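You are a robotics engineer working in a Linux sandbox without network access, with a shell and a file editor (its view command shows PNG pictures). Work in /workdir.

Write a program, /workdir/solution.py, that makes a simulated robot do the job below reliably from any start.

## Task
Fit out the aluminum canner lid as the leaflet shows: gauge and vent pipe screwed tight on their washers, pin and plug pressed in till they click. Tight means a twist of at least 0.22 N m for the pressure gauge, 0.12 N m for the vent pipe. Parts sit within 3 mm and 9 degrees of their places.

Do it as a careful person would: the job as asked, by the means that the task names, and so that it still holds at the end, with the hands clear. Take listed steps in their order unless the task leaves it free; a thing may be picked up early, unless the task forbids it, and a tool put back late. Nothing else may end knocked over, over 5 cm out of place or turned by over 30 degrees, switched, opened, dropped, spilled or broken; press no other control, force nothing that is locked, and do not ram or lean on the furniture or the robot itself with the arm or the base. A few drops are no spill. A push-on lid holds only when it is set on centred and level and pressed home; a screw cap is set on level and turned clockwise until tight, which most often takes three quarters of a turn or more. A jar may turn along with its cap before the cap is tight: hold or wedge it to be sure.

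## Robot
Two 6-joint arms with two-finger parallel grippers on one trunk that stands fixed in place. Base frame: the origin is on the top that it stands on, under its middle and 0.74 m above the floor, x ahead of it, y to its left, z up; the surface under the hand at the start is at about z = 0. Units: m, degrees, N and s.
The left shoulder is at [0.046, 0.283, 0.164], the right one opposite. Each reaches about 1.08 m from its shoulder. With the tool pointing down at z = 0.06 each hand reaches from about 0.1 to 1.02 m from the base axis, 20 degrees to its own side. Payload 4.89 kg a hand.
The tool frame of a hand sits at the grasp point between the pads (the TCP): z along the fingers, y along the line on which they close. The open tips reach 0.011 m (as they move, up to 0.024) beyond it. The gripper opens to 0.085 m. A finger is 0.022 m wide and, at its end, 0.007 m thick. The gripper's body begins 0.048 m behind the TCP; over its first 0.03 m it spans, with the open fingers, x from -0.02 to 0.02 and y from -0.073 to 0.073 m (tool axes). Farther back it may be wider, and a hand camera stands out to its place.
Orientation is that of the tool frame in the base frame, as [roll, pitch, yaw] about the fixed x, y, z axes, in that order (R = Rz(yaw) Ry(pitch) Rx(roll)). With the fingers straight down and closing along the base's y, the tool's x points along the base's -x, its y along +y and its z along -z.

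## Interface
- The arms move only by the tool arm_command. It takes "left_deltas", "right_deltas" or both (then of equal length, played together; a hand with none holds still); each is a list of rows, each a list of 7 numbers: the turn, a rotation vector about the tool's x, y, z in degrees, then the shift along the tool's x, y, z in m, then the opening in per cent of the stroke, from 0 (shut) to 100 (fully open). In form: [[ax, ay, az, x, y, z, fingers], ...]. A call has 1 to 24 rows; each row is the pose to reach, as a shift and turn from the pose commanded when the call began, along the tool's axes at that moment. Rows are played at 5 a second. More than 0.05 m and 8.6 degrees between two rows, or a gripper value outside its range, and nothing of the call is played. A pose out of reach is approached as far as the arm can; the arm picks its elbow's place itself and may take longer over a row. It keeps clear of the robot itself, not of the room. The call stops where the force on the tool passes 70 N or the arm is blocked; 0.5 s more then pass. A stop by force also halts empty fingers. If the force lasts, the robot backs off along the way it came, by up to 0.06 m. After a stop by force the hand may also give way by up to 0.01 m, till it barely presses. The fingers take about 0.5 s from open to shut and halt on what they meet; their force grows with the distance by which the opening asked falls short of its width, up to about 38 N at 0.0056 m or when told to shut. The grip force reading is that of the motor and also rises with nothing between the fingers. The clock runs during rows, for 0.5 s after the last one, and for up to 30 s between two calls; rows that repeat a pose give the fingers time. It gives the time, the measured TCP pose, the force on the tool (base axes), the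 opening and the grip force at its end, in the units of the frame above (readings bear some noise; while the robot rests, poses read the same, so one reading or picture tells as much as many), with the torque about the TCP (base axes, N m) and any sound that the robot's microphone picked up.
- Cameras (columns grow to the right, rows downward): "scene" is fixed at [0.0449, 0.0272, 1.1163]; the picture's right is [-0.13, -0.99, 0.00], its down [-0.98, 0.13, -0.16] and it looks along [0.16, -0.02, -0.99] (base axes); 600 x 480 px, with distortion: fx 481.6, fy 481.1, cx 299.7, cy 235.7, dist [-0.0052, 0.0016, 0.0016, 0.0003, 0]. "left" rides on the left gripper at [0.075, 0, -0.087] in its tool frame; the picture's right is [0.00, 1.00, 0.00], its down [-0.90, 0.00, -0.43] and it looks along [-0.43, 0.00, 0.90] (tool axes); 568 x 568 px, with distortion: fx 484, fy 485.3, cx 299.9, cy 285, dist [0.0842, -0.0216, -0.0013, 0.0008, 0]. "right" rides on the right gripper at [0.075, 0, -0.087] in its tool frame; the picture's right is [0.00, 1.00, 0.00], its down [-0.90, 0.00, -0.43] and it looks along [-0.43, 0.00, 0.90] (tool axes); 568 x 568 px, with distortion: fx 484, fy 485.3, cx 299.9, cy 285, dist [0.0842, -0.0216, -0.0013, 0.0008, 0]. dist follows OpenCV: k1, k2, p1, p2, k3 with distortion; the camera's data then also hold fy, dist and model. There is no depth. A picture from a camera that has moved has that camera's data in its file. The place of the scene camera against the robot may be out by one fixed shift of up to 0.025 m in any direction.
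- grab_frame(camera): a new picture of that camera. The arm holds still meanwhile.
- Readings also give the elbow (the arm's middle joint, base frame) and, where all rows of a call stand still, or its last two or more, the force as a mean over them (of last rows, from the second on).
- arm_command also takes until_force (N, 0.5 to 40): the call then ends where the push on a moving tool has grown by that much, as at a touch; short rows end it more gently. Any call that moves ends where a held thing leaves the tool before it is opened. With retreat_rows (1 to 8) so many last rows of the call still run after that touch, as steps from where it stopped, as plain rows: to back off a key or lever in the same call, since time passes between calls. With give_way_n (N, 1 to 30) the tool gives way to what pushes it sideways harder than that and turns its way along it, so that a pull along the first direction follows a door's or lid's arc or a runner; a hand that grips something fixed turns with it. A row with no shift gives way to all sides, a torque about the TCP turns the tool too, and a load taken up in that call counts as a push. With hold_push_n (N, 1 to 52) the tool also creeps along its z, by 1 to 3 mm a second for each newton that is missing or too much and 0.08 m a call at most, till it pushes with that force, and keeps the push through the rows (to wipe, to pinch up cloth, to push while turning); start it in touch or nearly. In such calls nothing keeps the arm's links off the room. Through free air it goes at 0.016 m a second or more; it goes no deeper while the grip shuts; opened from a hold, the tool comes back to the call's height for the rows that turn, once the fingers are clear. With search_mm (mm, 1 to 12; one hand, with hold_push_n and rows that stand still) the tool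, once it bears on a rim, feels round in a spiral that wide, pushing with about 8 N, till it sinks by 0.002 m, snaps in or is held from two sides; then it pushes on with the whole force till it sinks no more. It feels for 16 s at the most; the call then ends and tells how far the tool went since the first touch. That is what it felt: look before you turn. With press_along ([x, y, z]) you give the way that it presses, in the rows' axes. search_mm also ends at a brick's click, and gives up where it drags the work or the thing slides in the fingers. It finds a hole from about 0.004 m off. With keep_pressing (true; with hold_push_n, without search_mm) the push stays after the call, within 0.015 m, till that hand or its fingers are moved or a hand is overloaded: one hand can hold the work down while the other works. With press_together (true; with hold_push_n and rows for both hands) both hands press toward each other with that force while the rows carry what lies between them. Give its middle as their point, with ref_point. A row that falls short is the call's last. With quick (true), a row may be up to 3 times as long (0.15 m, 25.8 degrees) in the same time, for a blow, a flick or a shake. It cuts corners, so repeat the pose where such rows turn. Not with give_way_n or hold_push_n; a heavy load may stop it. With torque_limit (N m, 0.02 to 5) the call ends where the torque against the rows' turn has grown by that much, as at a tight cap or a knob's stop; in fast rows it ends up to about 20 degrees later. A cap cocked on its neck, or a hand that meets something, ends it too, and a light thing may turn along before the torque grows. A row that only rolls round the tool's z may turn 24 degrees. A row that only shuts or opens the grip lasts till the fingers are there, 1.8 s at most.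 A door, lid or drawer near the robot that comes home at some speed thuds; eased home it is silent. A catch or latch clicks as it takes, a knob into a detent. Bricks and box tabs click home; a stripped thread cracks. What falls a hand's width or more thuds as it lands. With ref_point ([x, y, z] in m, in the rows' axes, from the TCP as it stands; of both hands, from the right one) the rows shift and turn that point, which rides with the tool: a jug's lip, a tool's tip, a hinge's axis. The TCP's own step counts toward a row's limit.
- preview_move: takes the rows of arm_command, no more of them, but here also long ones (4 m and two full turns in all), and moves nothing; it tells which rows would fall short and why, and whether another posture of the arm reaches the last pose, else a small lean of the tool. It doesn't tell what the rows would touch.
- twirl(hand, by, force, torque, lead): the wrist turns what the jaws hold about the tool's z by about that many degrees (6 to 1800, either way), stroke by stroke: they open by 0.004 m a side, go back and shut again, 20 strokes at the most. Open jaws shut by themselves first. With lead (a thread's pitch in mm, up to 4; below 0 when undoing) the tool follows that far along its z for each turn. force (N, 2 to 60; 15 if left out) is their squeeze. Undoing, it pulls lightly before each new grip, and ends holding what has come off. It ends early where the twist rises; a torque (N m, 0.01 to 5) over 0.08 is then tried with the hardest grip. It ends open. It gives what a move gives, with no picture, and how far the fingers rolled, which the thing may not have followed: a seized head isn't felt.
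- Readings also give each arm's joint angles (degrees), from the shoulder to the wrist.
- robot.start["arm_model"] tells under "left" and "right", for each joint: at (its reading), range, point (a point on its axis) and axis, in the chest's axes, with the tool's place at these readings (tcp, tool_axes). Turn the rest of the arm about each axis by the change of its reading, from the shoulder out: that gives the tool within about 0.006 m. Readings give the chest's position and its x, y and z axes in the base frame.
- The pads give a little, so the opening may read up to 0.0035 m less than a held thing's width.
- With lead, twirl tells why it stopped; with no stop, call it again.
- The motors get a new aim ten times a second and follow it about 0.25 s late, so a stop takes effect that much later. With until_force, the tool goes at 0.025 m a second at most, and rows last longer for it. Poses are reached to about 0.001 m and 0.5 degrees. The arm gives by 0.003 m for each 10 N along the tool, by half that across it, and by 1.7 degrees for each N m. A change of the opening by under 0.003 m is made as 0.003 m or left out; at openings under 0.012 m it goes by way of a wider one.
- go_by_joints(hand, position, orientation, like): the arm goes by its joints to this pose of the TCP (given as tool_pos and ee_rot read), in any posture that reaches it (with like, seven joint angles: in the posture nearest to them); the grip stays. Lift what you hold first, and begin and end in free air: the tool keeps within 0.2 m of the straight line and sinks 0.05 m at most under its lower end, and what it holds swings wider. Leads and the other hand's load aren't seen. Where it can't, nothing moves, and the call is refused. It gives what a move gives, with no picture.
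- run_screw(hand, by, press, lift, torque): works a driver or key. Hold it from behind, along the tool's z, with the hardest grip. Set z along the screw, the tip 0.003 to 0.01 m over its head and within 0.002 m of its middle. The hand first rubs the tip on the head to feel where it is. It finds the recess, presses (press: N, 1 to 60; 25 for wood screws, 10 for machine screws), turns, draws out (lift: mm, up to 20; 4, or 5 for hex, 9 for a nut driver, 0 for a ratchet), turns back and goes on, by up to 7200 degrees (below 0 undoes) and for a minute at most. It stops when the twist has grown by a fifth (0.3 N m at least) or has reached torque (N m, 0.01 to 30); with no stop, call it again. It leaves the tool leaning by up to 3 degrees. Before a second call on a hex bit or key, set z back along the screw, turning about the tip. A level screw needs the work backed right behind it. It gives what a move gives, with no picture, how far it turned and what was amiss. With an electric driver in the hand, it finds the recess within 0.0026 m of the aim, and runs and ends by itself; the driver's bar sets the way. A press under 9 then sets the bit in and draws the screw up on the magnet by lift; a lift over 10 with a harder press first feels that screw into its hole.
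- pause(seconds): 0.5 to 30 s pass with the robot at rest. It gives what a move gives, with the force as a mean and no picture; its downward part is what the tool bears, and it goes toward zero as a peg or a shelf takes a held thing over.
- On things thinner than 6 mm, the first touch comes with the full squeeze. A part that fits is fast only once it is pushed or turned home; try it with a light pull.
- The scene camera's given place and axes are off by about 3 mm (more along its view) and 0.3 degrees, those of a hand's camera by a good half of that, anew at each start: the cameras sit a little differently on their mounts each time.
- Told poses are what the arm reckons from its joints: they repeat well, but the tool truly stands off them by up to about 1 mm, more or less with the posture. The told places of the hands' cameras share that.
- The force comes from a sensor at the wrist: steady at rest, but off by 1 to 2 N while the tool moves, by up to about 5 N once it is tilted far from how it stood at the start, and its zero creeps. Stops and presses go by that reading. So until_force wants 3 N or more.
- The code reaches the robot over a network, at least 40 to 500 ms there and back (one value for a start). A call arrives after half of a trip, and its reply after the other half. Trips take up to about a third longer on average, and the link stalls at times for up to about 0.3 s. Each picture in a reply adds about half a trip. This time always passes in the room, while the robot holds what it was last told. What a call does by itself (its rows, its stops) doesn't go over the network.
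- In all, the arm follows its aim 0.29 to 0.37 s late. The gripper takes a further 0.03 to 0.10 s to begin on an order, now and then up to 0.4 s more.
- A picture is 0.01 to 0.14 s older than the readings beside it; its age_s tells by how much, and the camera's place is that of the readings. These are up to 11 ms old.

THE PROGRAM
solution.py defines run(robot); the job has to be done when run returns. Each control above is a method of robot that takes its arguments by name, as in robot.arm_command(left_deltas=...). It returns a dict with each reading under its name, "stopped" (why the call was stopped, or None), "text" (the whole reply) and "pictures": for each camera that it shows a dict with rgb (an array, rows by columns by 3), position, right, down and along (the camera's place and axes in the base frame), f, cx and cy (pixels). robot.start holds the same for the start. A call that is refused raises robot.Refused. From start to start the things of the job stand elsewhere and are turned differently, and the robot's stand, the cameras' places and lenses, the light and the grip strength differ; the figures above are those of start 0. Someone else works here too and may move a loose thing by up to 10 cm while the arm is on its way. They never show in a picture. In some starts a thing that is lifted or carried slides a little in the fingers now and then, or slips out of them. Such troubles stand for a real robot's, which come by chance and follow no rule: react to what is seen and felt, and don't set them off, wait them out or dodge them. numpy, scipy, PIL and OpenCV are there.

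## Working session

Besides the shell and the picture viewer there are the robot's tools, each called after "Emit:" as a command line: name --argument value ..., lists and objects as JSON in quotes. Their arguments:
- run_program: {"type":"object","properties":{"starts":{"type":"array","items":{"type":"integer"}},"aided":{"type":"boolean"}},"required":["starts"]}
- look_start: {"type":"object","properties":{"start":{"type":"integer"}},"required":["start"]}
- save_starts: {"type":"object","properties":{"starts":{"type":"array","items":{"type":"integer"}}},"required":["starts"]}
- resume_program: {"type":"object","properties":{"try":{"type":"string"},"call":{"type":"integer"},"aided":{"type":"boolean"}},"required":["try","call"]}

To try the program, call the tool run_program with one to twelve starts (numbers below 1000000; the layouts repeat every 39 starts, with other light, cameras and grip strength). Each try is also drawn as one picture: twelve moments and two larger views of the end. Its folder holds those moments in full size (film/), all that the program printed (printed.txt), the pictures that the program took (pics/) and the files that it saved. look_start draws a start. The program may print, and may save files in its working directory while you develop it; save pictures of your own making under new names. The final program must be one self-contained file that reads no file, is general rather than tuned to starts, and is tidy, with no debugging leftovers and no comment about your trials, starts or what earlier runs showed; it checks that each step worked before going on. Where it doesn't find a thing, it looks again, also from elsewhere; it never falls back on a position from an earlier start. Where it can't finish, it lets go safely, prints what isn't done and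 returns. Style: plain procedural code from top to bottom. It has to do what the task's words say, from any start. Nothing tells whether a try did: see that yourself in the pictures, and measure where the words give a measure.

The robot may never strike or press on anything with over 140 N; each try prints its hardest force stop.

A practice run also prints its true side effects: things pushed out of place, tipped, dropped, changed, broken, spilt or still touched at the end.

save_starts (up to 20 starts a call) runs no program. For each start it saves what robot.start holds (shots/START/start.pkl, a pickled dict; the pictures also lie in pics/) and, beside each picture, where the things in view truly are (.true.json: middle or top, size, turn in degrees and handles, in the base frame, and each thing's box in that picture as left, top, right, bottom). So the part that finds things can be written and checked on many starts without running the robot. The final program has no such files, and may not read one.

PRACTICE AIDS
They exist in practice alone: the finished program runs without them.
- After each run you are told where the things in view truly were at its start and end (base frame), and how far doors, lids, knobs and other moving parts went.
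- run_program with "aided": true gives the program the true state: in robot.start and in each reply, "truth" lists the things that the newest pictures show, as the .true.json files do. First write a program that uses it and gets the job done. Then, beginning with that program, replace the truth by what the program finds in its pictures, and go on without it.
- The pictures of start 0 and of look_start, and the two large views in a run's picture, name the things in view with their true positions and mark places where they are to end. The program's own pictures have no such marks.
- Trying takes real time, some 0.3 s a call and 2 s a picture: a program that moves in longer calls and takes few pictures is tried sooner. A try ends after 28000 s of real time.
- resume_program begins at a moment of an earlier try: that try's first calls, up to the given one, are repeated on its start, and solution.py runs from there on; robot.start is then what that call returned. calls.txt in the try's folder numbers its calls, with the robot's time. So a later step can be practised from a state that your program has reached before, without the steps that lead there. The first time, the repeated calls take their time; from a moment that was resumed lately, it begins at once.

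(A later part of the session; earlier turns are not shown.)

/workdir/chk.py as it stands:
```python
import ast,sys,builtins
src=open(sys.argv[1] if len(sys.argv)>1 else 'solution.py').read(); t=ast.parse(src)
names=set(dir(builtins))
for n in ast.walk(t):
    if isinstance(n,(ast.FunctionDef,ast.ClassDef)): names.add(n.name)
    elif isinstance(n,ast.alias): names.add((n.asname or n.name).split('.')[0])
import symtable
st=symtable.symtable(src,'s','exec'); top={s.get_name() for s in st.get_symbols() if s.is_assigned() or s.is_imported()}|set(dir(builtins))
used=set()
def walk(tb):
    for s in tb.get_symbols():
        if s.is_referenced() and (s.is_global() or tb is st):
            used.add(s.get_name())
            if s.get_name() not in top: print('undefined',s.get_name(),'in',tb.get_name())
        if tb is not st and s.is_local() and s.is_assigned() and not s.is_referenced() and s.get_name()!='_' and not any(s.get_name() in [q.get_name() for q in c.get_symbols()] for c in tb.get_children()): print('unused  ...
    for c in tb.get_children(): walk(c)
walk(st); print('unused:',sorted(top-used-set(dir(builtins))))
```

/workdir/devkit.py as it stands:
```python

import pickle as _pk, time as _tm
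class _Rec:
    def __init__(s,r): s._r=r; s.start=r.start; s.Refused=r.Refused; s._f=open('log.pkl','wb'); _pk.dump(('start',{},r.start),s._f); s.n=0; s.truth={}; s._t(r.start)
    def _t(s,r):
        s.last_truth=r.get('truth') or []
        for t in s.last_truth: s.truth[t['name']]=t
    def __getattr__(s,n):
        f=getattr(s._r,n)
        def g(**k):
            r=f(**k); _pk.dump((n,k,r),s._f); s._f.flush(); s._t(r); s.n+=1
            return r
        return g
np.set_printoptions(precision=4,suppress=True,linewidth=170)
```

```bash
cd /workdir && grep -v '#D' src/j_hands.py | cut -c1-170; cat x1.py; sed -n '100,200p' runs/047_start428/calls.txt | awk '{t=$2; d=t-p; p=t; printf "%s:%s ", $1, ($4=="grab_frame"?"G":sprintf("%.1f",d))}'
```

```text
# ---------------------------------------------------------------- planning grasps

# Where the pads meet a part: the ends of that line and the width there in mm, and the turns about its axis that will do.
ANY_SPIN, ALONG_BAR = range(0, 360, 15), (70, 90, 110, 250, 270, 290)
GRIPS = {"pin": ((0, 0, 0), (0, 0, 11), 17, ANY_SPIN), "plug": ((0, 0, 0), (0, 0, 8), 22, ANY_SPIN),
         "vent": ((0, 0, 18), (0, 0, 35), 6.5, ANY_SPIN), "gauge": ((0, -10, 43), (0, 10, 43), 54, (0, 180)),
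         "regulator": ((0, 0, 10), (0, 0, 27), 19.5, ANY_SPIN), "ring": ((0, 0, 1), (0, 0, 9), 40, ANY_SPIN),
         "red washer": ((0, 0, 0), (0, 0, 3), 26, ANY_SPIN), "blue washer": ((0, 0, 0), (0, 0, 3), 20, ANY_SPIN)}
SCREWING_GRIPS = {"vent": ((0, 0, 0), (0, 0, 11), 17.3, range(30, 360, 60)),
                  "gauge": ((0, 0, 46), (0, 0, 66), 23, (90, 270))}
HEXAGON = (0, 0, 0), (0, 0, 11), 19, ANY_SPIN
# The lowest level on a part, in mm, that the fingers may come to, since it is wider below.
LOWEST = {"vent": 13, "regulator": 6}
PAD_HALF_WIDTH = 0.011
HOVER = 0.06
YAWS = range(0, 360, 15)


def backed(pose, distance):
    """A tool pose drawn back along the fingers."""
    return shifted(pose, -distance * pose[1][:, 2])


def rolled(pose, angle):
    """A tool pose turned about the fingers, clockwise as seen from behind."""
    return pose[0], pose[1] @ turn("z", angle)


def floor_under(pose, height):
    """A level in the base frame, as an upward direction and a height in a part's own axes."""
    return pose[1][2], height - pose[0][2]


def walls_beside(name, pose, room):
    """The sides of what stands close to a part, with some room before them, in the same form as floors."""
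    point, walls = middle(name, pose), []
    for solid in known_solids([name]):
        gap, *probes = distance_to(solid, point + np.vstack([np.zeros(3), MM * np.eye(3)]))
        away = (np.array(probes) - gap) / MM
        if 0 < gap < 0.02 and away[2] < 0.9:
            walls.append((away @ pose[1], away @ (point - pose[0]) - gap + room))
    return walls


def hold_on(grip_line, axes, floors):
    """How good the best grip with these tool axes is, and its tool pose on the part; the tips stay above the floors."""
    first, last, width = (np.array(value) * MM for value in grip_line[:3])
    line = (np.linspace(first, last, 7) - (first + last) / 2) @ axes
    across, depth = (grid.ravel() for grid in np.meshgrid(np.arange(-10, 10.1, 0.5) * MM, np.arange(-4, 16, 0.25) * MM))
    cover = np.minimum(PAD_HALF_WIDTH - np.abs(line[:, :1] - across), depth - line[:, 2:])
    worth = np.clip(cover / (0.1 * width + 0.002) + 0.3, 0, 1.3).mean(axis=0) - np.abs(across) - 0.5 * depth
    tips = (first + last) / 2 + np.outer(across, axes[:, 0]) + np.outer(depth, axes[:, 2])
    for up, lowest in floors:
        worth[tips @ up - PAD_HALF_WIDTH * abs(axes[:, 0] @ up) - (width / 2 + 0.007) * abs(axes[:, 1] @ up) < lowest] = -1
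    best = worth.argmax()
    return worth[best], (tips[best] - tip_reach(width) * axes[:, 2], axes)


def ease_of(hand, tools, opening, spot, without=()):
    """For tool poses over a spot: how freely the hand gets there and away, or -inf where it does not."""
    solids = [(shifted(pose, -0.006 * UP), half) if distance_to((pose, half), spot - MM * UP) < 0 else (pose, half)
              for pose, half in known_solids(without)]
    positions, axes = map(np.array, zip(*tools))
    joints = inverse(hand, positions, axes)
    gaps = clearance(hand, joints, opening, solids)
    for back, up in ((0.012, 0), (0.03, 0), (HOVER, 0), (0, 0.02), (0, HOVER)):
        free = gaps > MM
        if free.any():
            way = inverse(hand, positions[free] - back * axes[free, :, 2] + up * UP, axes[free])
            gaps[free] = np.minimum(gaps[free], clearance(hand, way, opening, solids))
    strain = np.sum(((joints[:, [2, 4, 5]] - [100, 90, 0]) / [110, 120, 400]) ** 2, axis=1)
    return np.where(gaps > MM, 150 * np.minimum(gaps, 0.008) - strain, -np.inf)


def grip_styles(kind, goal):
    """Grip lines, each with the tool's axes on the part, the floors for the finger tips and a handicap.

    Without a goal, it is the grip for screwing. A part that is only laid elsewhere may also be taken end to end.
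    """
    if not goal:
        return [(SCREWING_GRIPS[kind], tool_axes(90), [(UP, 1.5 * MM)], 0)]
    floors = [(UP, LOWEST[kind] * MM)] if kind in LOWEST else []
    styles = [(GRIPS[kind], turn("y", skew) @ tool_axes(90, pitch), floors, abs(skew) / 40)
              for pitch in range(-170, 181, 10) for skew in (range(-60, 61, 15) if kind == "gauge" else [0])]
    if kind in ("pin", "plug", "vent") and abs(goal[1][2, 2]) < 0.1:
        ends = middle_of(kind) / MM, middle_of(kind) / MM, np.ptp(points_of(kind)[:, 2]) / MM, ANY_SPIN
        styles += [(ends, turn("z", spin) @ turn("x", 90), [], 1) for spin in ANY_SPIN]
        styles += [(HEXAGON, tool_axes(90, pitch), [], 0.5) for pitch in range(-170, 181, 10) if kind == "vent"]
    return [style for style in styles if (goal[1] @ style[1])[2, 2] < -0.15]


def missed_before(tool, opening):
    """Whether fingers that stood much like this have failed to get hold."""
    return any(norm(tool[0] - other[0]) < 0.008 and abs(opening - width) < MM
               and np.abs(np.sum(tool[1] * other[1], axis=0)).min() > 0.93 for other, width in cell["missed"])


def grasps(name, pose, goal, walls=()):
    """The ways to take a part so that it can be set down like the goal pose, the best first."""
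    kind, spot, holds = kind_of(name), support(middle(name, pose)), []
    gap = -0.01 * MM if "washer" in kind else 1.5 * MM
    ground = support(middle(name, goal))[2] if goal else None
    # On the table a part is let go a little early, so there the tips may reach farther down it.
    ground = [floor_under(goal, ground + gap if ground else -MM)] if goal else []
    for grip_line, canonical, floors, handicap in grip_styles(kind, goal):
        for spin in ALONG_BAR if "washer" in kind and HANDLE_TOP < spot[2] < LID_TOP else grip_line[3]:
            about = np.zeros(3), turn("z", spin)
            turned = compose(pose, about)
            axes = turned[1] @ canonical
            if abs(axes[2, 1]) < (0.2 if kind == "gauge" else 0.135) and axes[2, 2] < -0.15:
                bounds = [floor_under(turned, spot[2] + gap)] + [(away @ about[1], level) for away, level in walls]
                worth, hold = hold_on(grip_line, canonical, floors + ground + bounds)
                if worth > 0.3:
                    leans = np.array([angle_between(way[:, 2], -UP) for way in (axes, (goal or pose)[1] @ canonical)])
                    holds.append({"worth": 1.5 * worth - np.sum(leans / 50 + (leans / 150) ** 2) - handicap,
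                                  "width": grip_line[2] * MM, "hold": compose(about, hold),
                                  "later": hold if goal else compose(about, hold)})
    found = []
    cell["things"][name], known = pose, cell["things"].get(name)
    for hand, room, width in itertools.product(HANDS, (0.006, 0.003), {hold["width"] for hold in holds}):
        opening, alike = max(width + 2 * room, 0.013), [hold for hold in holds if hold["width"] == width]
        tools = [compose(pose, hold["hold"]) for hold in alike]
        eases = ease_of(hand, tools, opening, spot) + 20 * room - cell["glare"][hand] / 2
        found += [{**hold, "worth": hold["worth"] + ease, "hand": hand, "opening": opening}
                  for hold, tool, ease in zip(alike, tools, eases) if ease > -np.inf and not missed_before(tool, opening)]
    cell["things"][name] = known
    return sorted(found, key=lambda grasp: -grasp["worth"])


def best_setting(name, hand, hold, width, goals):
    """Of the goal poses for a part, the one that a hand with this hold reaches most freely, and how freely."""
    tools = [shifted(compose(goal, hold), 0.004 * UP) for goal in goals]
    ease = ease_of(hand, tools, width + 0.01, support(goals[0][0]), [name])
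    return ease.max(), goals[ease.argmax()]


def plan_transfer(name, pose, goals, screwing=False):
    """A grasp and a goal that go together, or None."""
    best, settings, like = (-np.inf, None), {}, None if screwing else goals[0]
    for grasp in grasps(name, pose, like) or [grasp for room in (0.002, 0.006) if walls_beside(name, pose, room)
                                              for grasp in grasps(name, pose, like, walls_beside(name, pose, room))]:
        key = grasp["hand"], grasp["later"][1].tobytes()
        if key not in settings and (len(settings) < 12 or best[1] is None and len(settings) < 40):
            settings[key] = best_setting(name, grasp["hand"], grasp["later"], grasp["width"], goals)
            worth, goal = grasp["worth"] + settings[key][0], settings[key][1]
            best = max(best, (worth, ({**grasp, "worth": worth}, goal)), key=lambda entry: entry[0])
    return best[1]


def free_spots(name, count=3):
    """Open places on the table, well within reach."""
    grid = np.array([(x, y, 0.0) for x in np.arange(0.25, 0.62, 0.025) for y in np.arange(-0.5, 0.51, 0.025)])
    solids = known_solids([name]) + robot_solids()
    room = np.min([distance_to(solid, grid + 0.012 * UP) for solid in solids], axis=0)
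    aside = np.linalg.norm(grid - middle(name), axis=1)
    worth, spots = np.minimum(room, 0.11) - 0.04 * aside - 0.15 * np.abs(grid[:, 0] - 0.42), []
    for _ in range(count):
        spots.append(grid[worth.argmax()])
        worth[np.linalg.norm(grid - spots[-1], axis=1) < 0.12] = -1
    return spots


def socket_goals(name):
    """Poses in which a threaded part stands in a free hole of a block; the gauge keeps out of the shoulders' sweep."""
    holes = [place(cell["things"][block], point) for block, point, size in cell["holes"] if 0.0104 < size < 0.0125]
    others = [solid for other in PARTS if other != name and other in cell["things"]
              for solid in solids_of(kind_of(other), cell["things"][other])]
    holes = [hole for hole in holes if all(distance_to(solid, hole + 0.005 * UP) > 0.015 for solid in others)]
    if name == "gauge":
        holes = [hole for hole in holes if all(norm((hole - base)[:2]) > 0.225 for base in cell["base"].values())]
    if not holes:
        raise Setback(f"there is no hole to stand the {name} in")
    return [(hole, turn("z", yaw)) for hole in holes for yaw in YAWS]


def plan_staging(name, goals):
    """A grasp and a pose on the open table from which, if may be, the part can be brought to one of the goals; or None."""
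    kind, pose, best = kind_of(name), cell["things"][name], (-np.inf, None)
    tilts = [sign * tilt for tilt in RESTS[kind] for sign in (1, -1)
             if 45 < tilt < 135 or sign > 0 and kind not in SCREWING_GRIPS]
    for spot, tilt, yaw in itertools.product(free_spots(name), tilts, range(0, 360, 45)):
        staged = resting(kind, spot, yaw, tilt)
        plan = plan_transfer(name, pose, [staged])
        if plan:
            sequel = plan_transfer(name, staged, goals)
            best = max(best, (sequel[0]["worth"] if sequel else plan[0]["worth"] - 20, plan), key=lambda entry: entry[0])
        if best[0] > 0.4:
            break
    return best[1]
100:G 101:5.5 102:G 103:3.2 104:G 105:1.6 106:2.3 107:1.5 108:2.2 109:6.0 110:5.6 111:1.1 112:2.8 113:1.5 114:2.0 115:1.8 116:G 117:5.6 118:G 119:4.3 120:G 121:1.5 122:2.1 123:1.4 124:2.1 125:5.9 126:2.9 127:G 128:2.3 129:1.2 130:2.7 131:1.2 132:1.3 133:1.2 134:1.3 135:1.3 136:1.2 137:1.3 138:1.2 139:1.3 140:1.3 141:1.2 142:1.3 143:1.3 144:1.3 145:1.2 146:1.2 147:1.3 148:1.3 149:1.2 150:1.3 151:1.3 152:1.2 153:1.3 154:1.0 155:1.9 156:2.3 157:3.4 158:2.0 159:1.2 160:1.3 161:1.2 162:1.3 163:1.3 164:1.2 165:1.3 166:1.3 167:1.8 168:3.0 169:G 170:5.6 171:G 172:6.8 173:1.5 174:G 175:1.7 176:1.2 177:2.4 178:1.3 179:1.2 180:1.5 181:2.2 182:1.6 183:3.2 184:G 185:2.7 186:G 187:5.4 188:G 189:4.8 190:G 191:2.8 192:G 193:5.4 194:G 195:5.4 196:G 197:3.6 198:G 199:4.3 200:G 
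```

```bash
cd /workdir; ls; ls src; wc -l src/*.py; cat fin.sh mk.sh sh.sh
```

```text
chk.py
crop.py
data.py
db.pkl
db.py
dcases.pkl
devkit.py
e1.py
e2.py
e3.py
e4.py
e4b.py
e5.py
e6.py
ed.py
fin.sh
ga.pkl
gcases.pkl
gs.pkl
icases.pkl
last.sh
lastm.py
lg.py
lib0.py
logs.py
mini.py
mk.sh
mock.py
mont.py
off.py
old
pe.py
pic.py
pics
postures.pkl
runs
sec.sh
sh.sh
shots
solution.py
src
st1.py
st2.py
st3.py
start0
stops.py
sum.sh
t1.py
t10.py
t11.py
t12.py
t13.py
t14.py
t15.py
t2.py
t20.py
t21.py
t22.py
t23.py
t24.py
t25.py
t26.py
t27.py
t28.py
t29.py
t3.py
t30.py
t31.py
t32.py
t33.py
t34.py
t35.py
t36.py
t37.py
t38.py
t39.py
t4.py
t40.py
t41.py
t42.py
t43.py
t44.py
t45.py
t46.py
t47.py
t48.py
t49.py
t5.py
t50.py
t51.py
t52.py
t53.py
t54.py
t55.py
t56.py
t57.py
t58.py
t59.py
t6.py
t60.py
t61.py
t62.py
t63.py
t64.py
t65.py
t66.py
t67.py
t7.py
t8.py
t9.py
tab.py
tab.txt
tints.pkl
v
vcases.pkl
vs.pkl
x0.py
x1.py
x2.py
x3.py
x4.py
x5.py
x6.py
x6a.py
a_head.py
b_kin.py
c_clear.py
d_move.py
e_see.py
f_lid.py
g_fit.py
h_world.py
i_look.py
j_hands.py
k_take.py
l_seat.py
m_run.py
   72 src/a_head.py
   65 src/b_kin.py
  103 src/c_clear.py
  174 src/d_move.py
   62 src/e_see.py
   90 src/f_lid.py
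  266 src/g_fit.py
  192 src/h_world.py
  216 src/i_look.py
  191 src/j_hands.py
  284 src/k_take.py
  211 src/l_seat.py
   92 src/m_run.py
 2018 total
#!/bin/bash
cd /workdir; cat src/*.py | grep -v '#D' | python3 -c "
import sys,re
t=sys.stdin.read(); t=re.sub(r'\n{4,}','\n\n\n',t).rstrip()+'\n'; sys.stdout.write(t)" > solution.py
python3 chk.py; wc solution.py; awk 'length>140{print FNR": "length}' solution.py | tr '\n' ' '
#!/bin/bash
# mk.sh script [rundir call]
cd /workdir; cat src/*.py devkit.py x0.py > solution.py
if [ -n "$2" ]; then echo "STATE='$(base64 -w0 $2/state_$3.pkl)'; N0=$3" >> solution.py; fi
cat $1 >> solution.py
#!/bin/bash
cat $(ls -d /workdir/runs/*_start$1 | tail -1)/dbg.txt | sed 's/\[-\?1[78][09]\.[^]]*\]//; s/ 0 \[0.02.*//' | cut -c1-${2:-200}; date
```

```bash
cd /workdir; cat src/l_seat.py
```

```text
# ---------------------------------------------------------------- seating the parts

# For each part: its hole, the part that it goes on, and in mm the height of its seat, how deep it goes
# from a first touch, and how far above the seat it may stop and still count as gone in.
SEATS = {"plug": ("plug", None, 30, 9, 7.5), "pin": ("pin", None, 30.5, 13, 10.5),
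         "blue washer": ("vent", None, 30, 2, 0), "red washer": ("gauge", None, 30, 2, 0),
         "vent": ("vent", "blue washer", 33, 11, 6.5), "gauge": ("gauge", "red washer", 33, 11, 6.5),
         "regulator": ("vent", "vent", 49, 22, 13),
         "ring 1": ("vent", "regulator", 53, 43, 13), "ring 2": ("vent", "regulator", 63, 33, 8)}
TWISTS = {"vent": 0.12, "gauge": 0.22}
THREAD_PITCH, FEWEST_DEGREES = 1.0, 540


def seat_of(name):
    """A part's pose on the lid, in the lid's axes."""
    hole, _, height = SEATS[name][:3]
    return np.array([*LID_HOLES[hole][:2], height]) * MM, np.eye(3)


def seat_goals(name):
    """The poses in which a part may be set on. The gauge takes just over three turns, and is to end facing the vent."""
    position, axes = compose(cell["lid"], seat_of(name))
    return [(position, axes @ turn("z", yaw)) for yaw in ([10] if name == "gauge" else YAWS)]


def find_lid():
    """Measures anew where the lid is, from one side after the other."""
    views, hands = [], [cell["holder"]] if cell["held"] else HANDS
    for distance in (0.38, 0.45, 0.42, 0.5):
        views.append(look_at(cell["lid"][0] + LID_TOP * UP, views[-1:], distance, hands))
        pose, _ = see_lid(views[-1], cell["lid"][0], 0.22)
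        print('  find_lid',list(_),pose and (pose[0]-cell['lid'][0])*1e3) #D
        if pose:
            return set_lid(pose)
    raise Setback("the lid is not to be found")


def offset_seen(view, name):
    """How far off its seat a view shows a part, or None."""
    seat = compose(cell["lid"], seat_of(name))
    score, seen = see_seated([view], name, seat)
    print('  seen',name,round(score,2),(seen[0] - seat[0])*1e3); dbg(view,'seated '+name,seen) #D
    return seen[0] - seat[0] if score > 0.35 else None


def in_place(name):
    """Whether a washer lies in its recess or the regulator sits on the vent pipe, as seen from one of three sides."""
    find_lid()
    point, views = middle(name, compose(cell["lid"], seat_of(name))), []
    for _ in range(3):
        views.append(look_at(point, views, 0.25, without=[name, "vent", "ring 1", "ring 2"]))
        offset = offset_seen(views[-1], name)
        if offset is not None and norm(offset) < (0.002 if "washer" in name else 0.006):
            return True
    return False


def aim_at_seat(name):
    """The tool pose that seats the held part, after a last look at the seat."""
    hand, hold, (_, under, _, depth, _) = cell["holder"], invert(cell["in hand"]), SEATS[name]
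    views = []
    for _ in range(3):
        ease, goal = best_setting(name, hand, hold, width_of(hand), seat_goals(name))
        if ease == -np.inf:
            raise Setback(f"the {name} cannot be set in place with this grip")
        mark = np.r_[goal[0][:2], {"vent": 0.04, "regulator": 0.09}.get(under, 0.0295)]
        view = peek(shifted(compose(goal, hold), max(depth - 11, 0) * MM * UP), mark, views)
        views.append(view)
        if under in ("vent", "regulator"):
            offset = offset_seen(view, under)
        else:
            hole = hole_near(view, mark, 0.004)
            offset = None if hole is None or under and offset_seen(view, under) is None else hole - mark
        print('  offset',offset if offset is None else offset*1e3) #D
        # A ring darkens the view of the regulator's knob, which then only tells that it is there.
        if offset is not None and under == "regulator" and norm(offset) < 0.006:
            return compose(goal, hold)
        if offset is not None and norm(offset) < 0.003:
            set_lid(shifted(cell["lid"], offset))
            return compose(shifted(goal, offset), hold)
        find_lid()
    if under and under != "vent":
        del cell["fitted"][under]
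    raise Setback(f"the seat of the {name} is not to be seen")


def press_in(name, tool, depth, slack):
    """Presses the pin or the plug in till it clicks: as it is held, and then, if need be, with the shut finger tips."""
    hand = cell["holder"]
    push_down(hand, insert(tool, depth, slack, push=12), 45)
    glide(hand, (pose_of(hand)[0], tool[1]))
    let_go(hand)
    if not cell["clicked"]:
        top = place(cell["things"][name], points_of(name)[:, 2].max() * UP)
        tools = [(np.r_[seat_goals(name)[0][0][:2], top[2] + tip_reach(0) + 0.012], tool_axes(yaw)) for yaw in YAWS]
        tool = tools[ease_of(hand, tools, 0, support(top)).argmax()]
        cell["opening"][hand] = 0
        travel(hand, tool)
        free = force_on(hand)[2]
        approach(hand, shifted(tool, -0.022 * UP))
        push_down(hand, free, 58)
        settle(hand, shifted(tool, 0.03 * UP), 0.01)
    if not cell["clicked"]:
        raise Setback(f"the {name} does not click")


def lay_washer(name, tool):
    """Lets a washer go just above its recess, with the tips clear of the rim, and looks that it lies in it."""
    hand = cell["holder"]
    travel(hand, shifted(tool, 0.025 * UP))
    settle(hand, shifted(tool, 0.012 * UP))
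    glide(hand, shifted(tool, 0.0038 * UP), 0.002)
    rep(hand,'  over'); trh() #D
    let_go(hand)
    cell["things"][name] = compose(cell["lid"], seat_of(name))
    offset = offset_seen(snap(hand), name)
    if offset is None or norm(offset) > 0.002:
        raise Setback(f"the {name} does not lie in its recess")


def twist_on(hand):
    """The mean of some readings of the torque about the upright, since a tight grip chatters."""
    return float(np.mean([play(hand, [cell["aim"][hand]])[hand + "_ft_torque"][2] for _ in range(6)]))


def tighten(hand, free):
    """Turns on by small steps, till some steps beyond where the part first bears its twist at rest; whether it does."""
    twists = []
    for _ in range(15):
        play(hand, [rolled(cell["aim"][hand], 2)] * 2)
        twists.append(twist_on(hand) - free)
        print('    tighten',round(twists[-1],2)) #D
        if sum(twist > 0.9 * TWISTS[cell["held"]] for twist in twists) == 4:
            return True
    return False


def twirl_vent(hand):
    """Turns the vent pipe with the robot's own strokes; whether it got tight, and after how many degrees."""
    turned = 0
    for _ in range(4):
        reply = call("twirl", hand=hand, by=750, lead=THREAD_PITCH, force=20, torque=1.8 * TWISTS["vent"])
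        cell["aim"][hand], cell["opening"][hand] = pose_of(hand), width_of(hand)
        turned += reply.get("fingers rolled", 0)
        rep(hand,'  twirl'); tr('vent pipe') #D
        if "torque asked for" in (reply["stopped"] or ""):
            free = twist_on(hand)
            grip(hand, cell["grip width"] - SQUEEZE)
            if tighten(hand, free):
                return True, turned
    return False, turned


def turn_gauge(hand):
    """Like twirl_vent, but by half turns, since the dial needs a wider opening between strokes than twirl makes."""
    free, turned = twist_on(hand), 0
    for _ in range(12):
        start, roll = cell["aim"][hand], -joints_of(hand)[5] * mirror(hand)[1]
        if roll > 60:
            grip(hand, 0.072)
            play(hand, [rolled(start, -angle) for angle in (*range(18, 181, 18), 180)])
            grip(hand, cell["grip width"] - SQUEEZE)
            check_grip()
            start, roll = cell["aim"][hand], roll - 180
        angles = np.linspace(0, 150 - roll, int((150 - roll) / (7.6 if turned < 800 else 3.8)) + 2)[1:]
        reply = play(hand, [rolled(backed(start, -THREAD_PITCH * MM / 2), angle) for angle in angles], torque_limit=0.12)
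        turned += -joints_of(hand)[5] * mirror(hand)[1] - roll
        rep(hand,f'  stroke {turned:.0f}') #D
        if reply["stopped"] and tighten(hand, free):
            return True, turned
    return False, turned


def screw_in(name, tool):
    """Grips the part anew over the middle of its hole and screws it tight. One that has not caught is lifted out again."""
    hand, turned = cell["holder"], 0
    grip(hand, cell["grip width"] + 0.01)
    settle(hand, shifted(tool, min(cell["aim"][hand][0][2] - tool[0][2], 0.004) * UP), 0.003)
    grip(hand, cell["grip width"] - SQUEEZE)
    if not still_held():
        raise Setback(f"the {name} does not stand in its hole")
    cell["grip width"] = width_of(hand)
    play(hand, [shifted(cell["aim"][hand], -MM * UP)] * 2)
    for _ in range(2):
        tight, degrees = (twirl_vent if name == "vent" else turn_gauge)(hand)
        turned += degrees
        if tight and turned > FEWEST_DEGREES:
            return let_go(hand)
        grip(hand, cell["grip width"] - SQUEEZE)
        if approach(hand, shifted(cell["aim"][hand], 0.016 * UP)) < 0.003:
            raise Setback(f"the {name} has not caught its thread")
    let_go(hand)
    raise Impasse(f"the {name} is stuck in its thread")


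def fit(name):
    """Brings one part to its place."""
    fetch(name)
    tool, (depth, slack) = aim_at_seat(name), np.array(SEATS[name][3:]) * MM
    if name in ("plug", "pin"):
        press_in(name, tool, depth, slack)
    elif "washer" in name:
        lay_washer(name, tool)
    elif name in SCREWING_GRIPS:
        insert(tool, depth, slack)
        screw_in(name, tool)
    else:
        insert(tool, depth, slack)
        let_go(cell["holder"])
```

```bash
cd /workdir; cat src/a_head.py src/h_world.py src/i_look.py | grep -v '#D'
```

```text
"""Fits out the canner lid in the leaflet's order: plug and pin, washers, vent pipe, gauge, regulator, rings.

Lengths are in metres and angles in degrees. A pose is a pair of a position and a rotation matrix.
"""
import copy
import functools
import itertools

import cv2
import numpy as np
from scipy.optimize import differential_evolution, least_squares, minimize
from scipy.spatial.transform import Rotation

MM = 0.001
HANDS = ("left", "right")
UP = np.array([0.0, 0.0, 1.0])
cell = {}


# ---------------------------------------------------------------- geometry

def turn(axis, angle):
    """The rotation by an angle about the axis 'x', 'y' or 'z'."""
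    return Rotation.from_euler(axis, angle, degrees=True).as_matrix()


def tool_axes(yaw, lean=0.0):
    """Fingers down, the hand camera facing the heading yaw; a positive lean tips the fingers that way."""
    return turn("z", yaw) @ turn("y", 180 - lean)


def heading(vector):
    return float(np.degrees(np.arctan2(vector[1], vector[0])))


def direction(yaw):
    return np.array([np.cos(np.radians(yaw)), np.sin(np.radians(yaw)), 0.0])


def wrap(angle, period=360.0):
    return (angle + period / 2) % period - period / 2


def angle_between(a, b):
    return float(np.degrees(np.arccos(np.clip(a @ b / norm(a) / norm(b), -1, 1))))


def swing_between(a, b):
    """The angle by which two poses are turned against each other."""
    return float(np.degrees(Rotation.from_matrix(a[1].T @ b[1]).magnitude()))


def norm(vector):
    return float(np.linalg.norm(vector))


def compose(outer, inner):
    return outer[0] + outer[1] @ inner[0], outer[1] @ inner[1]


def invert(pose):
    return -pose[1].T @ pose[0], pose[1].T


def shifted(pose, shift):
    return pose[0] + shift, pose[1]


def place(pose, points):
    """Points given in a pose's own axes, in the outer frame."""
    return np.asarray(points) @ pose[1].T + pose[0]



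# ---------------------------------------------------------------- what stands where

LID_TOP, LID_RADIUS, HANDLE_TOP, BLOCK_TOP = 0.030, 0.135, 0.024, 0.018
PARTS = ("plug", "pin", "blue washer", "red washer", "vent", "gauge", "regulator", "ring 1", "ring 2")
LIKELY, SURE = 0.5, {"vent": 0.55, "regulator": 0.55}
# The material that gives a thing away, and the size in mm of the patch that it makes.
TELLTALES = {"pin": ("gold", 14), "plug": ("black", 20), "vent": ("gold", 16), "gauge": ("steel", 42),
             "ring": ("steel", 36), "regulator": ("black", 16), "red washer": ("red", 24), "blue washer": ("blue", 20),
             "block": ("wood", 80)}


def kind_of(name):
    return name.rstrip(" 12")


def middle(name, pose=None):
    return place(pose or cell["things"][name], middle_of(kind_of(name)))


def solids_of(kind, pose):
    """Boxes and cylinders that fill a thing."""
    solids = []
    for material, points, normals in SHAPES[kind]:
        size, centre = np.ptp(points, axis=0), (points.min(axis=0) + points.max(axis=0)) / 2
        if normals is None:
            solids.append(box(compose(pose, (centre, np.eye(3))), *size))
        elif abs(size[0] - size[1]) > MM:
            solids.append(cylinder(compose(pose, (centre, turn("x", 90))), size[0] / 2, size[1]))
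        elif material != "gap":
            solids.append(cylinder(compose(pose, (centre, np.eye(3))), size[0] / 2, size[2]))
    return solids


def lid_solids():
    """The lid's body, its handles and the rims round the washers' recesses."""
    if cell["lid"] is None:
        return []
    body = cylinder(shifted(cell["lid"], LID_TOP / 2 * UP), LID_RADIUS, LID_TOP)
    handles = box(shifted(cell["lid"], HANDLE_TOP / 2 * UP), 0.336, 0.08, HANDLE_TOP)
    rims = [cylinder((place(cell["lid"], np.array(LID_HOLES[hole][:3]) * MM), np.eye(3)), radius, 0.005)
            for hole, radius in (("gauge", 0.017), ("vent", 0.014))]
    return [body, handles, *rims]


def leaflet_solids():
    """The leaflet with some room round it, least at its foot; till it has been seen, the whole back of the table."""
    if "leaflet" not in cell["things"]:
        return [box((np.array([0.7, 0, 0.135]), np.eye(3)), 0.36, 0.9, 0.27)]
    sheet = compose(cell["things"]["leaflet"], SHEET)
    return [box(compose(sheet, (np.array([0, 0, -0.044]), np.eye(3))), 0.345, 0.44, 0.1),
            box(compose(sheet, (np.array([0.03, 0, -0.04]), np.eye(3))), 0.285, 0.46, 0.11)]


def wall_solids():
    """The wall, which may begin right behind the leaflet, and bounds to both sides, where others work."""
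    back = max(0.7, cell["things"]["leaflet"][0][0] + 0.1) if "leaflet" in cell["things"] else 0.7
    return [box((np.array(centre), np.eye(3)), 2, 2, 2) for centre in ([back + 1, 0, 0], [0, 2.12, 0], [0, -2.12, 0])]


def known_solids(without=()):
    """Everything on and round the table, but for what a hand holds."""
    solids = lid_solids() + leaflet_solids() + wall_solids()
    for name, pose in cell["things"].items():
        if name not in (*without, cell["held"], "leaflet"):
            solids += solids_of(kind_of(name), pose)
    return solids


def load_balls(hand):
    """Balls that fill what a hand holds, in the tool's axes."""
    if cell["held"] is None or cell["holder"] != hand:
        return None
    balls = []
    for (centre, axes), (radius, half) in solids_of(kind_of(cell["held"]), cell["in hand"]):
        size = min(radius, half)
        steps = np.linspace(-1, 1, 5)[:, None] * (half - size) * axes[:, 2]
        rim = [axes @ direction(angle) * (radius - size) for angle in range(0, 360, 45)]
        balls += [np.r_[centre + step, size] for step in (steps if half > radius else rim)]
    return np.array(balls)


def clutter_height():
    return 0.085 if "leaflet" not in cell["things"] else max([0.05] + [
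        place(pose, points_of(kind_of(name)))[:, 2].max() for name, pose in cell["things"].items()
        if name in PARTS and name not in cell["fitted"] and name != cell["held"]])


def support(point):
    """The spot under a point on which a thing would rest: on the lid, its handles, a block, a bar or the table."""
    carriers = lid_solids()[:2] + [solids_of(kind_of(name), pose)[0] for name, pose in cell["things"].items()
                                   if kind_of(name) in ("block", "bar")]
    tops = [centre[2] + half[-1] for (centre, axes), half in carriers
            if distance_to(((centre, axes), half), np.r_[point[:2], centre[2]]) < 0]
    return np.r_[point[:2], round(max(tops, default=0.0), 4)]


def robot_solids():
    """The trunk and the feet of both arms."""
    feet = [cylinder((cell["base"][hand] * [1, 1, 0.7], np.eye(3)), 0.072, 0.23) for hand in HANDS]
    return trunk_solids() + feet


def in_line_of_sight(eye, points, solids):
    """For rows of points, whether no solid lies between them and the eye."""
    rays = eye + np.linspace(0, 1, 40)[:, None, None] * (np.atleast_2d(points) - eye)
    return np.all([distance_to(solid, rays).min(axis=0) > 0.004 for solid in solids], axis=0)


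def screens():
    return robot_solids() + (leaflet_solids() if "leaflet" in cell["things"] else [])


def shown_in(view, points):
    """For rows of points, whether the view has them in plain sight."""
    pixels = project(view, np.atleast_2d(points))
    columns, rows = np.clip(pixels, 0, np.array(view["rgb"].shape[1::-1]) - 1).astype(int).T
    return (hidden_in(view)[rows, columns] == 0) & in_line_of_sight(camera_of(view)[0], points, screens())


def cues_at(point):
    """On the lid and right beside it, steel is told by its edges, not by its colour. So is black on the lid's handles."""
    near = any(distance_to(solid, point * [1, 1, 0]) < 0.015 for solid in lid_solids()[:2])
    return dict.fromkeys(["steel"] * near + ["black"] * int(support(point)[2] == HANDLE_TOP), "edges")


def blobs(view, material, size, centre, half):
    """Points near centre round which a view shows a patch of a material, about this size."""
    pitch = size / 10
    values = overhead(view, colour_maps(view)[material], centre, half + size, pitch)
    contrast = cv2.GaussianBlur(values, (0, 0), 4) - cv2.GaussianBlur(values, (0, 0), 10)
    rows, columns = np.nonzero((contrast > 0.3) & (contrast == cv2.dilate(contrast, np.ones((25, 25)))))
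    order = np.argsort(-contrast[rows, columns])
    points = centre + np.stack([columns - len(values) // 2, rows - len(values) // 2, 0 * rows], axis=1)[order] * pitch
    return points[shown_in(view, points)][:8] if len(points) else []


def leads(view, kind, centre, half):
    """Points at which a view may show a thing.

    On the lid a gauge gives itself away by its brass and a ring not at all; nor does the plug on a handle.
    """
    material, size = TELLTALES[kind]
    blends = {"steel": LID_TOP, "black": HANDLE_TOP}.get(material)
    points = [point for point in blobs(view, material, size * MM, centre, half) if support(point)[2] != blends]
    if kind == "gauge":
        points += list(blobs(view, "gold", 20 * MM, centre, half))
    if kind in ("ring", "plug", "regulator"):
        grid = itertools.product((-0.09, -0.03, 0.03, 0.09), repeat=2) if kind == "ring" else ((-0.15, 0), (0.15, 0))
        grid = place(cell["lid"], [(x, y, blends) for x, y in grid])
        points += list(grid[shown_in(view, grid) & (np.abs(grid - centre).max(axis=1) < half)])
    return points


def sightings(views, kind, centre=np.array([0.35, 0, 0]), half=0.72):
    """Likeness and pose wherever the views show something like a thing of this kind, the likeliest first."""
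    rough, reach = [], 0.06 if kind == "ring" else 0.012 + 0.6 * span_of(kind)
    for view in views:
        for point in leads(view, kind, np.r_[centre[:2], 0.02], half):
            spot, cues = support(point) * [1, 1, kind != "block"], cues_at(point)
            if "washer" in kind and spot[2] == BLOCK_TOP and "bar 1" not in cell["things"]:
                spot[2] += 0.008
            fits = scan(view, kind, spot, 0.035 if spot[2] in (LID_TOP, HANDLE_TOP) else reach, cues)
            rough += [(score, pose, view, cues) for score, pose in fits
                      if ("black" in cues) == ("black" in cues_at(middle(kind, pose)))]
    found = []
    for score, pose, view, cues in sorted(rough, key=lambda entry: -entry[0]):
        repeats = sum(norm(middle(kind, pose) - middle(kind, other)) < 0.025 for _, other in found)
        if score > 0.25 and len(found) < 10 and repeats < 2:
            found.append(refine([view], kind, pose, level_motions(kind, pose), cues, fineness=35))
    return sorted(found, key=lambda entry: -entry[0])


def see_seated(views, kind, pose):
    """The likeness and pose of a part that sits on the lid near a pose."""
    return refine(views, "seated " + kind, pose, np.eye(6)[:2], {"steel": None})


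def see_leaflet(views):
    """The likeness and pose of the leaflet, from the three views that show most of it. It stands clear of the lid."""
    rough = [entry for view in views for y in (-0.25, 0, 0.25)
             for entry in scan(view, "leaflet", np.array([0.6, y, 0]), 0.14, {})]
    fits, span = [], span_of("leaflet")
    for _, pose in sorted(rough, key=lambda entry: -entry[0])[:8]:
        sights = [window(view, "leaflet", middle("leaflet", pose), 2 * span, span / 40, {}) for view in views]
        best = [views[i] for i in np.argsort([likeness([sight], "leaflet", pose) for sight in sights])[-3:]]
        score, pose = refine(best, "leaflet", pose, level_motions("leaflet", pose), {}, fineness=40)
        foot = place(compose(pose, SHEET), np.linspace([-0.164, -0.2, 0], [-0.164, 0.2, 0], 9))
        if all(distance_to(solid, foot).min() > 0 for solid in lid_solids()[:1]):
            fits.append((score, pose))
    return max(fits, key=lambda entry: entry[0], default=(0, None))


# ---------------------------------------------------------------- looking round

# Survey views for the left hand (mirrored for the right one): the point looked at, heading and lean.
SURVEYS = ([((0.47, 0.40), 0, -10), ((0.45, 0.02), 0, -10), ((0.17, 0.14), -90, -15), ((0.12, -0.28), -90, 10)],
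           [((0.36, 0.52), 60, -15), ((0.62, 0.30), -40, 0), ((0.30, -0.12), -60, -25), ((0.03, -0.2), -120, 10),
            ((0.22, -0.48), -90, 25)])


def viewing_pose(point, distance, yaw, lean):
    """The tool pose that has a point in the middle of the hand camera's picture, or above what the hand holds."""
    axes = tool_axes(yaw, lean)
    return point - axes @ (CAMERA_PLACE + distance * CAMERA_AXES @ [0, -0.28 if cell["held"] else 0, 1]), axes


def survey_views(plan):
    views = []
    for hand in sorted(HANDS, key=lambda hand: np.abs(joints_of(hand) - PARKED).max() < 5):
        cell["opening"][hand] = STROKE
        for (x, y), yaw, lean in plan:
            side = mirror(hand)[1]
            try:
                travel(hand, viewing_pose(np.array([x, y * side, 0]), 0.46, yaw * side, lean))
                views.append(snap(hand))
            except Setback as trouble:
                print("Skipped a view:", trouble)
    return views


def look_at(point, earlier=(), distance=0.2, hands=HANDS, without=(), along=None):
    """A close view of a point, from well aside of the earlier ones, or as nearly along a level line as may be."""
    poses = [viewing_pose(point, distance, yaw, lean) for lean in (0, -12, 12, -25, 25, 38) for yaw in range(0, 360, 15)]
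    eyes = np.array([place(pose, CAMERA_PLACE) for pose in poses])
    solids, best = known_solids(), (np.inf, None, None)
    costs = np.array([angle_between(pose[1][:, 2], -UP) / 25 for pose in poses])
    blinds = known_solids(without) + robot_solids()
    costs += [4 * (not in_line_of_sight(eye, point + 0.1 * (eye - point), blinds)[0]) for eye in eyes]
    for view in earlier:
        costs += [max(0, 46 - angle_between(eye - point, camera_of(view)[0] - point)) / 8 for eye in eyes]
    if along is not None:
        costs += 8 * np.maximum(0.6 - np.abs((eyes - point) @ along) / distance, 0)
    for hand in hands:
        joints = inverse(hand, *map(np.array, zip(*poses)))
        free = clearance(hand, joints, STROKE, solids, load_balls(hand)) > 0.008
        total = np.where(free, costs + cell["glare"][hand] + np.abs(joints - joints_of(hand)).max(axis=1) / 150, np.inf)
        best = min(best, (total.min(), hand, poses[total.argmin()]), key=lambda entry: entry[0])
    if best[1] is None:
        raise Setback("there is no way to look there")
    if load_balls(best[1]) is None:
        cell["opening"][best[1]] = STROKE
    travel(best[1], best[2])
    return snap(best[1])


def set_lid(pose):
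    """Notes where the lid is, and with it the parts on it."""
    cell["lid"] = pose
    for name, seat in cell["fitted"].items():
        cell["things"][name] = compose(pose, seat)


def taken(kind, pose, name):
    """Whether a sighting is of something else that is known."""
    point = middle(kind, pose)
    for other in set(cell["things"]) & set(PARTS) - {name, cell["held"]}:
        known = kind_of(other), cell["things"][other]
        touching = any(distance_to(solid, point) < 0.003 for solid in solids_of(*known))
        if touching or norm((middle(other) - point)[:2]) < 0.016:
            return True
        for mine, theirs in itertools.product(SHAPES[kind], SHAPES[known[0]]):
            apart = place(pose, mine[1].mean(axis=0)) - place(known[1], theirs[1].mean(axis=0))
            if mine[0] == theirs[0] and norm(apart[:2]) < 0.013:
                return True
    return False


def note_parts(views, names, **where):
    """Gives each of these parts the likeliest sighting that no other thing accounts for, or else the place that it had."""
    found = [(score - (0, 0.15, 0.22)[len(cues_at(middle(kind, pose)))], kind, pose)
             for kind in sorted({kind_of(name) for name in names}) for score, pose in sightings(views, kind, **where)]
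    before = {name: cell["things"].pop(name) for name in names if name in cell["things"]}
    for score, kind, pose in sorted(found, key=lambda entry: -entry[0]):
        wanted = [name for name in names if kind_of(name) == kind and name not in cell["things"]]
        doubted = any(other == kind and norm(point - middle(kind, pose)) < 0.02 for other, point in cell["false"])
        if wanted and score > 0.45 and not doubted and not taken(kind, pose, wanted[0]):
            cell["things"][wanted[0]] = pose
    for name, pose in before.items():
        if name not in cell["things"] and not taken(kind_of(name), pose, name):
            cell["things"][name] = pose


def note_furniture(views):
    """Finds the lid and the leaflet."""
    lids = [see_lid(view, np.array([0.35, 0]), 0.33) for view in views]
    pose, _ = max(lids, key=lambda entry: len(entry[1]), default=(None, {}))
    if pose:
        set_lid(pose)
    score, pose = see_leaflet(views)
    if score > 0.3:
        cell["things"]["leaflet"] = pose


def note_blocks(views):
    """Finds the blocks and the holes in them, as points on each block with their diameters."""
    found = []
    for score, pose in sightings(views, "block"):
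        if score > 0.45 and all(norm(pose[0] - other[0]) > 0.055 for other in found):
            found.append(pose)
    for name in [name for name in cell["things"] if kind_of(name) in ("block", "bar")]:
        del cell["things"][name]
    cell["holes"] = []
    for name, pose in zip(("block 1", "block 2"), found):
        cell["things"][name] = pose
        spots = [(place(invert(pose), point), size) for view in views if shown_in(view, pose[0] + BLOCK_TOP * UP)[0]
                 for point, size in dark_spots(view, pose[0] + BLOCK_TOP * UP, 0.1) if size > 0.008]
        spots = [(point, size) for point, size in spots if abs(point[0]) < 0.075 and abs(point[1]) < 0.02]
        while spots:
            same = [spot for spot in spots if norm(spot[0] - spots[0][0]) < 0.008]
            spots = [spot for spot in spots if norm(spot[0] - same[0][0]) >= 0.008]
            cell["holes"].append((name, np.mean([spot[0] for spot in same], axis=0), np.median([spot[1] for spot in same])))


def note_bars():
    """A washer that lies above a block has a bar under it, across the block."""
    for number, washer in (("1", "blue washer"), ("2", "red washer")):
        pose = cell["things"].get(washer)
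        for name, block in list(cell["things"].items()):
            if pose and kind_of(name) == "block" and washer not in cell["fitted"]:
                along, across, _ = place(invert(block), pose[0])
                if abs(along) < 0.085 and abs(across) < 0.03:
                    cell["things"]["bar " + number] = place(block, [along, 0, BLOCK_TOP]), block[1]


def take_stock(views):
    """Finds everything that is not yet on the lid."""
    note_blocks(views)
    note_parts(views, [name for name in PARTS if name not in cell["fitted"]])
    note_bars()


def look_round(thorough=False):
    views = survey_views(SURVEYS[0] + SURVEYS[1] * thorough)
    note_furniture(views)
    take_stock(views)


def face_forward(pose):
    """The standing gauge's pose, turned so that its printed face looks along its -y."""
    centre = place(pose, DIAL_CENTRE)
    view = look_at(centre, without=["gauge"], along=pose[1][:, 1])
    side = np.sign((camera_of(view)[0] - centre) @ pose[1][:, 1])
    x, z = np.meshgrid(*[np.arange(-20, 20, 0.4)] * 2)
    pixels = project(view, place(pose, np.stack([x, 0 * x + 11.5 * side, z + 43], axis=2) * MM))
    grey = cv2.remap(view["rgb"].mean(axis=2), pixels.astype(np.float32), None, cv2.INTER_LINEAR)
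    strokes = grey < 0.8 * cv2.morphologyEx(cv2.GaussianBlur(grey, (0, 0), 0.7), cv2.MORPH_CLOSE, disc(9))
    printed = strokes[np.hypot(x, z) < 19].mean() > 0.04
    return pose if printed == (side < 0) else (pose[0], pose[1] @ turn("z", 180))


def tipping_motions(kind, pose):
    """Shifts along all three axes, and the turns that change a thing's looks."""
    axes = pose[1].T if kind == "gauge" else np.array([np.cross(UP, pose[1][:, 2]), UP])
    axes = np.eye(3)[:2] if norm(axes[0]) < 0.1 else axes
    return np.vstack([np.eye(6)[:3], np.c_[0 * axes, axes * 0.1 / span_of(kind)]])


def measure(views, kind, point):
    """The likeness and pose of a thing near a point: at rest on what is under it, or else leaning on something."""
    cues = cues_at(point)
    rough = [pose for view in views for _, pose in scan(view, kind, support(point), 0.025, cues)]
    fits = [refine(views, kind, pose, level_motions(kind, pose), cues) for pose in rough]
    fits.sort(key=lambda entry: -entry[0])
    score, pose = fits[0]
    leaning = [refine(views, kind, pose, tipping_motions(kind, pose), cues, 2e-4)]
    if leaning[0][0] < 0.7 and "washer" not in kind:
        for _, start in fits[:2]:
            _, start = refine(views, kind, start, tipping_motions(kind, start), cues, 2e-5, 30, widely=True)
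            leaning.append(refine(views, kind, start, tipping_motions(kind, start), cues, 2e-4))
    best = max(leaning, key=lambda entry: entry[0])
    return best if best[0] > score + (0.05 if cues else 0.11) and "washer" not in kind else (score, pose)


def inspect(name, point):
    """Looks at a point from two sides; the likeness and pose of the part there."""
    kind, views = kind_of(name), [look_at(point, without=[name])]
    if max([score for score, _ in scan(views[0], kind, support(point), 0.025, cues_at(point))], default=0) < 0.3:
        return 0.0, None
    views.append(look_at(point, views, without=[name]))
    missing = [other for other in PARTS if other not in cell["things"]]
    if missing:
        note_parts(views, missing, centre=point, half=0.1)
    score, pose = measure(views, kind, point)
    bars = [bar for other, bar in cell["things"].items() if kind_of(other) == "bar" and norm(bar[0] - pose[0]) < 0.025]
    return score, (pose[0], bars[0][1]) if bars and "washer" in kind else pose


def locate(name):
    """Finds a loose part exactly: where it was last seen, or else after looking all round again."""
    for attempt in range(5):
        if name in cell["things"]:
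            point = middle(name)
            score, pose = inspect(name, point)
            if score > max(LIKELY, SURE.get(kind_of(name), 0.68) - 0.05 * attempt) and not taken(kind_of(name), pose, name):
                cell["things"][name] = pose
                return
            del cell["things"][name]
            if attempt and score < LIKELY:
                cell["false"].append((kind_of(name), point))
        look_round(thorough=attempt > 0)
    cell["false"] = []
    raise Setback(f"the {name} is not to be found")
```

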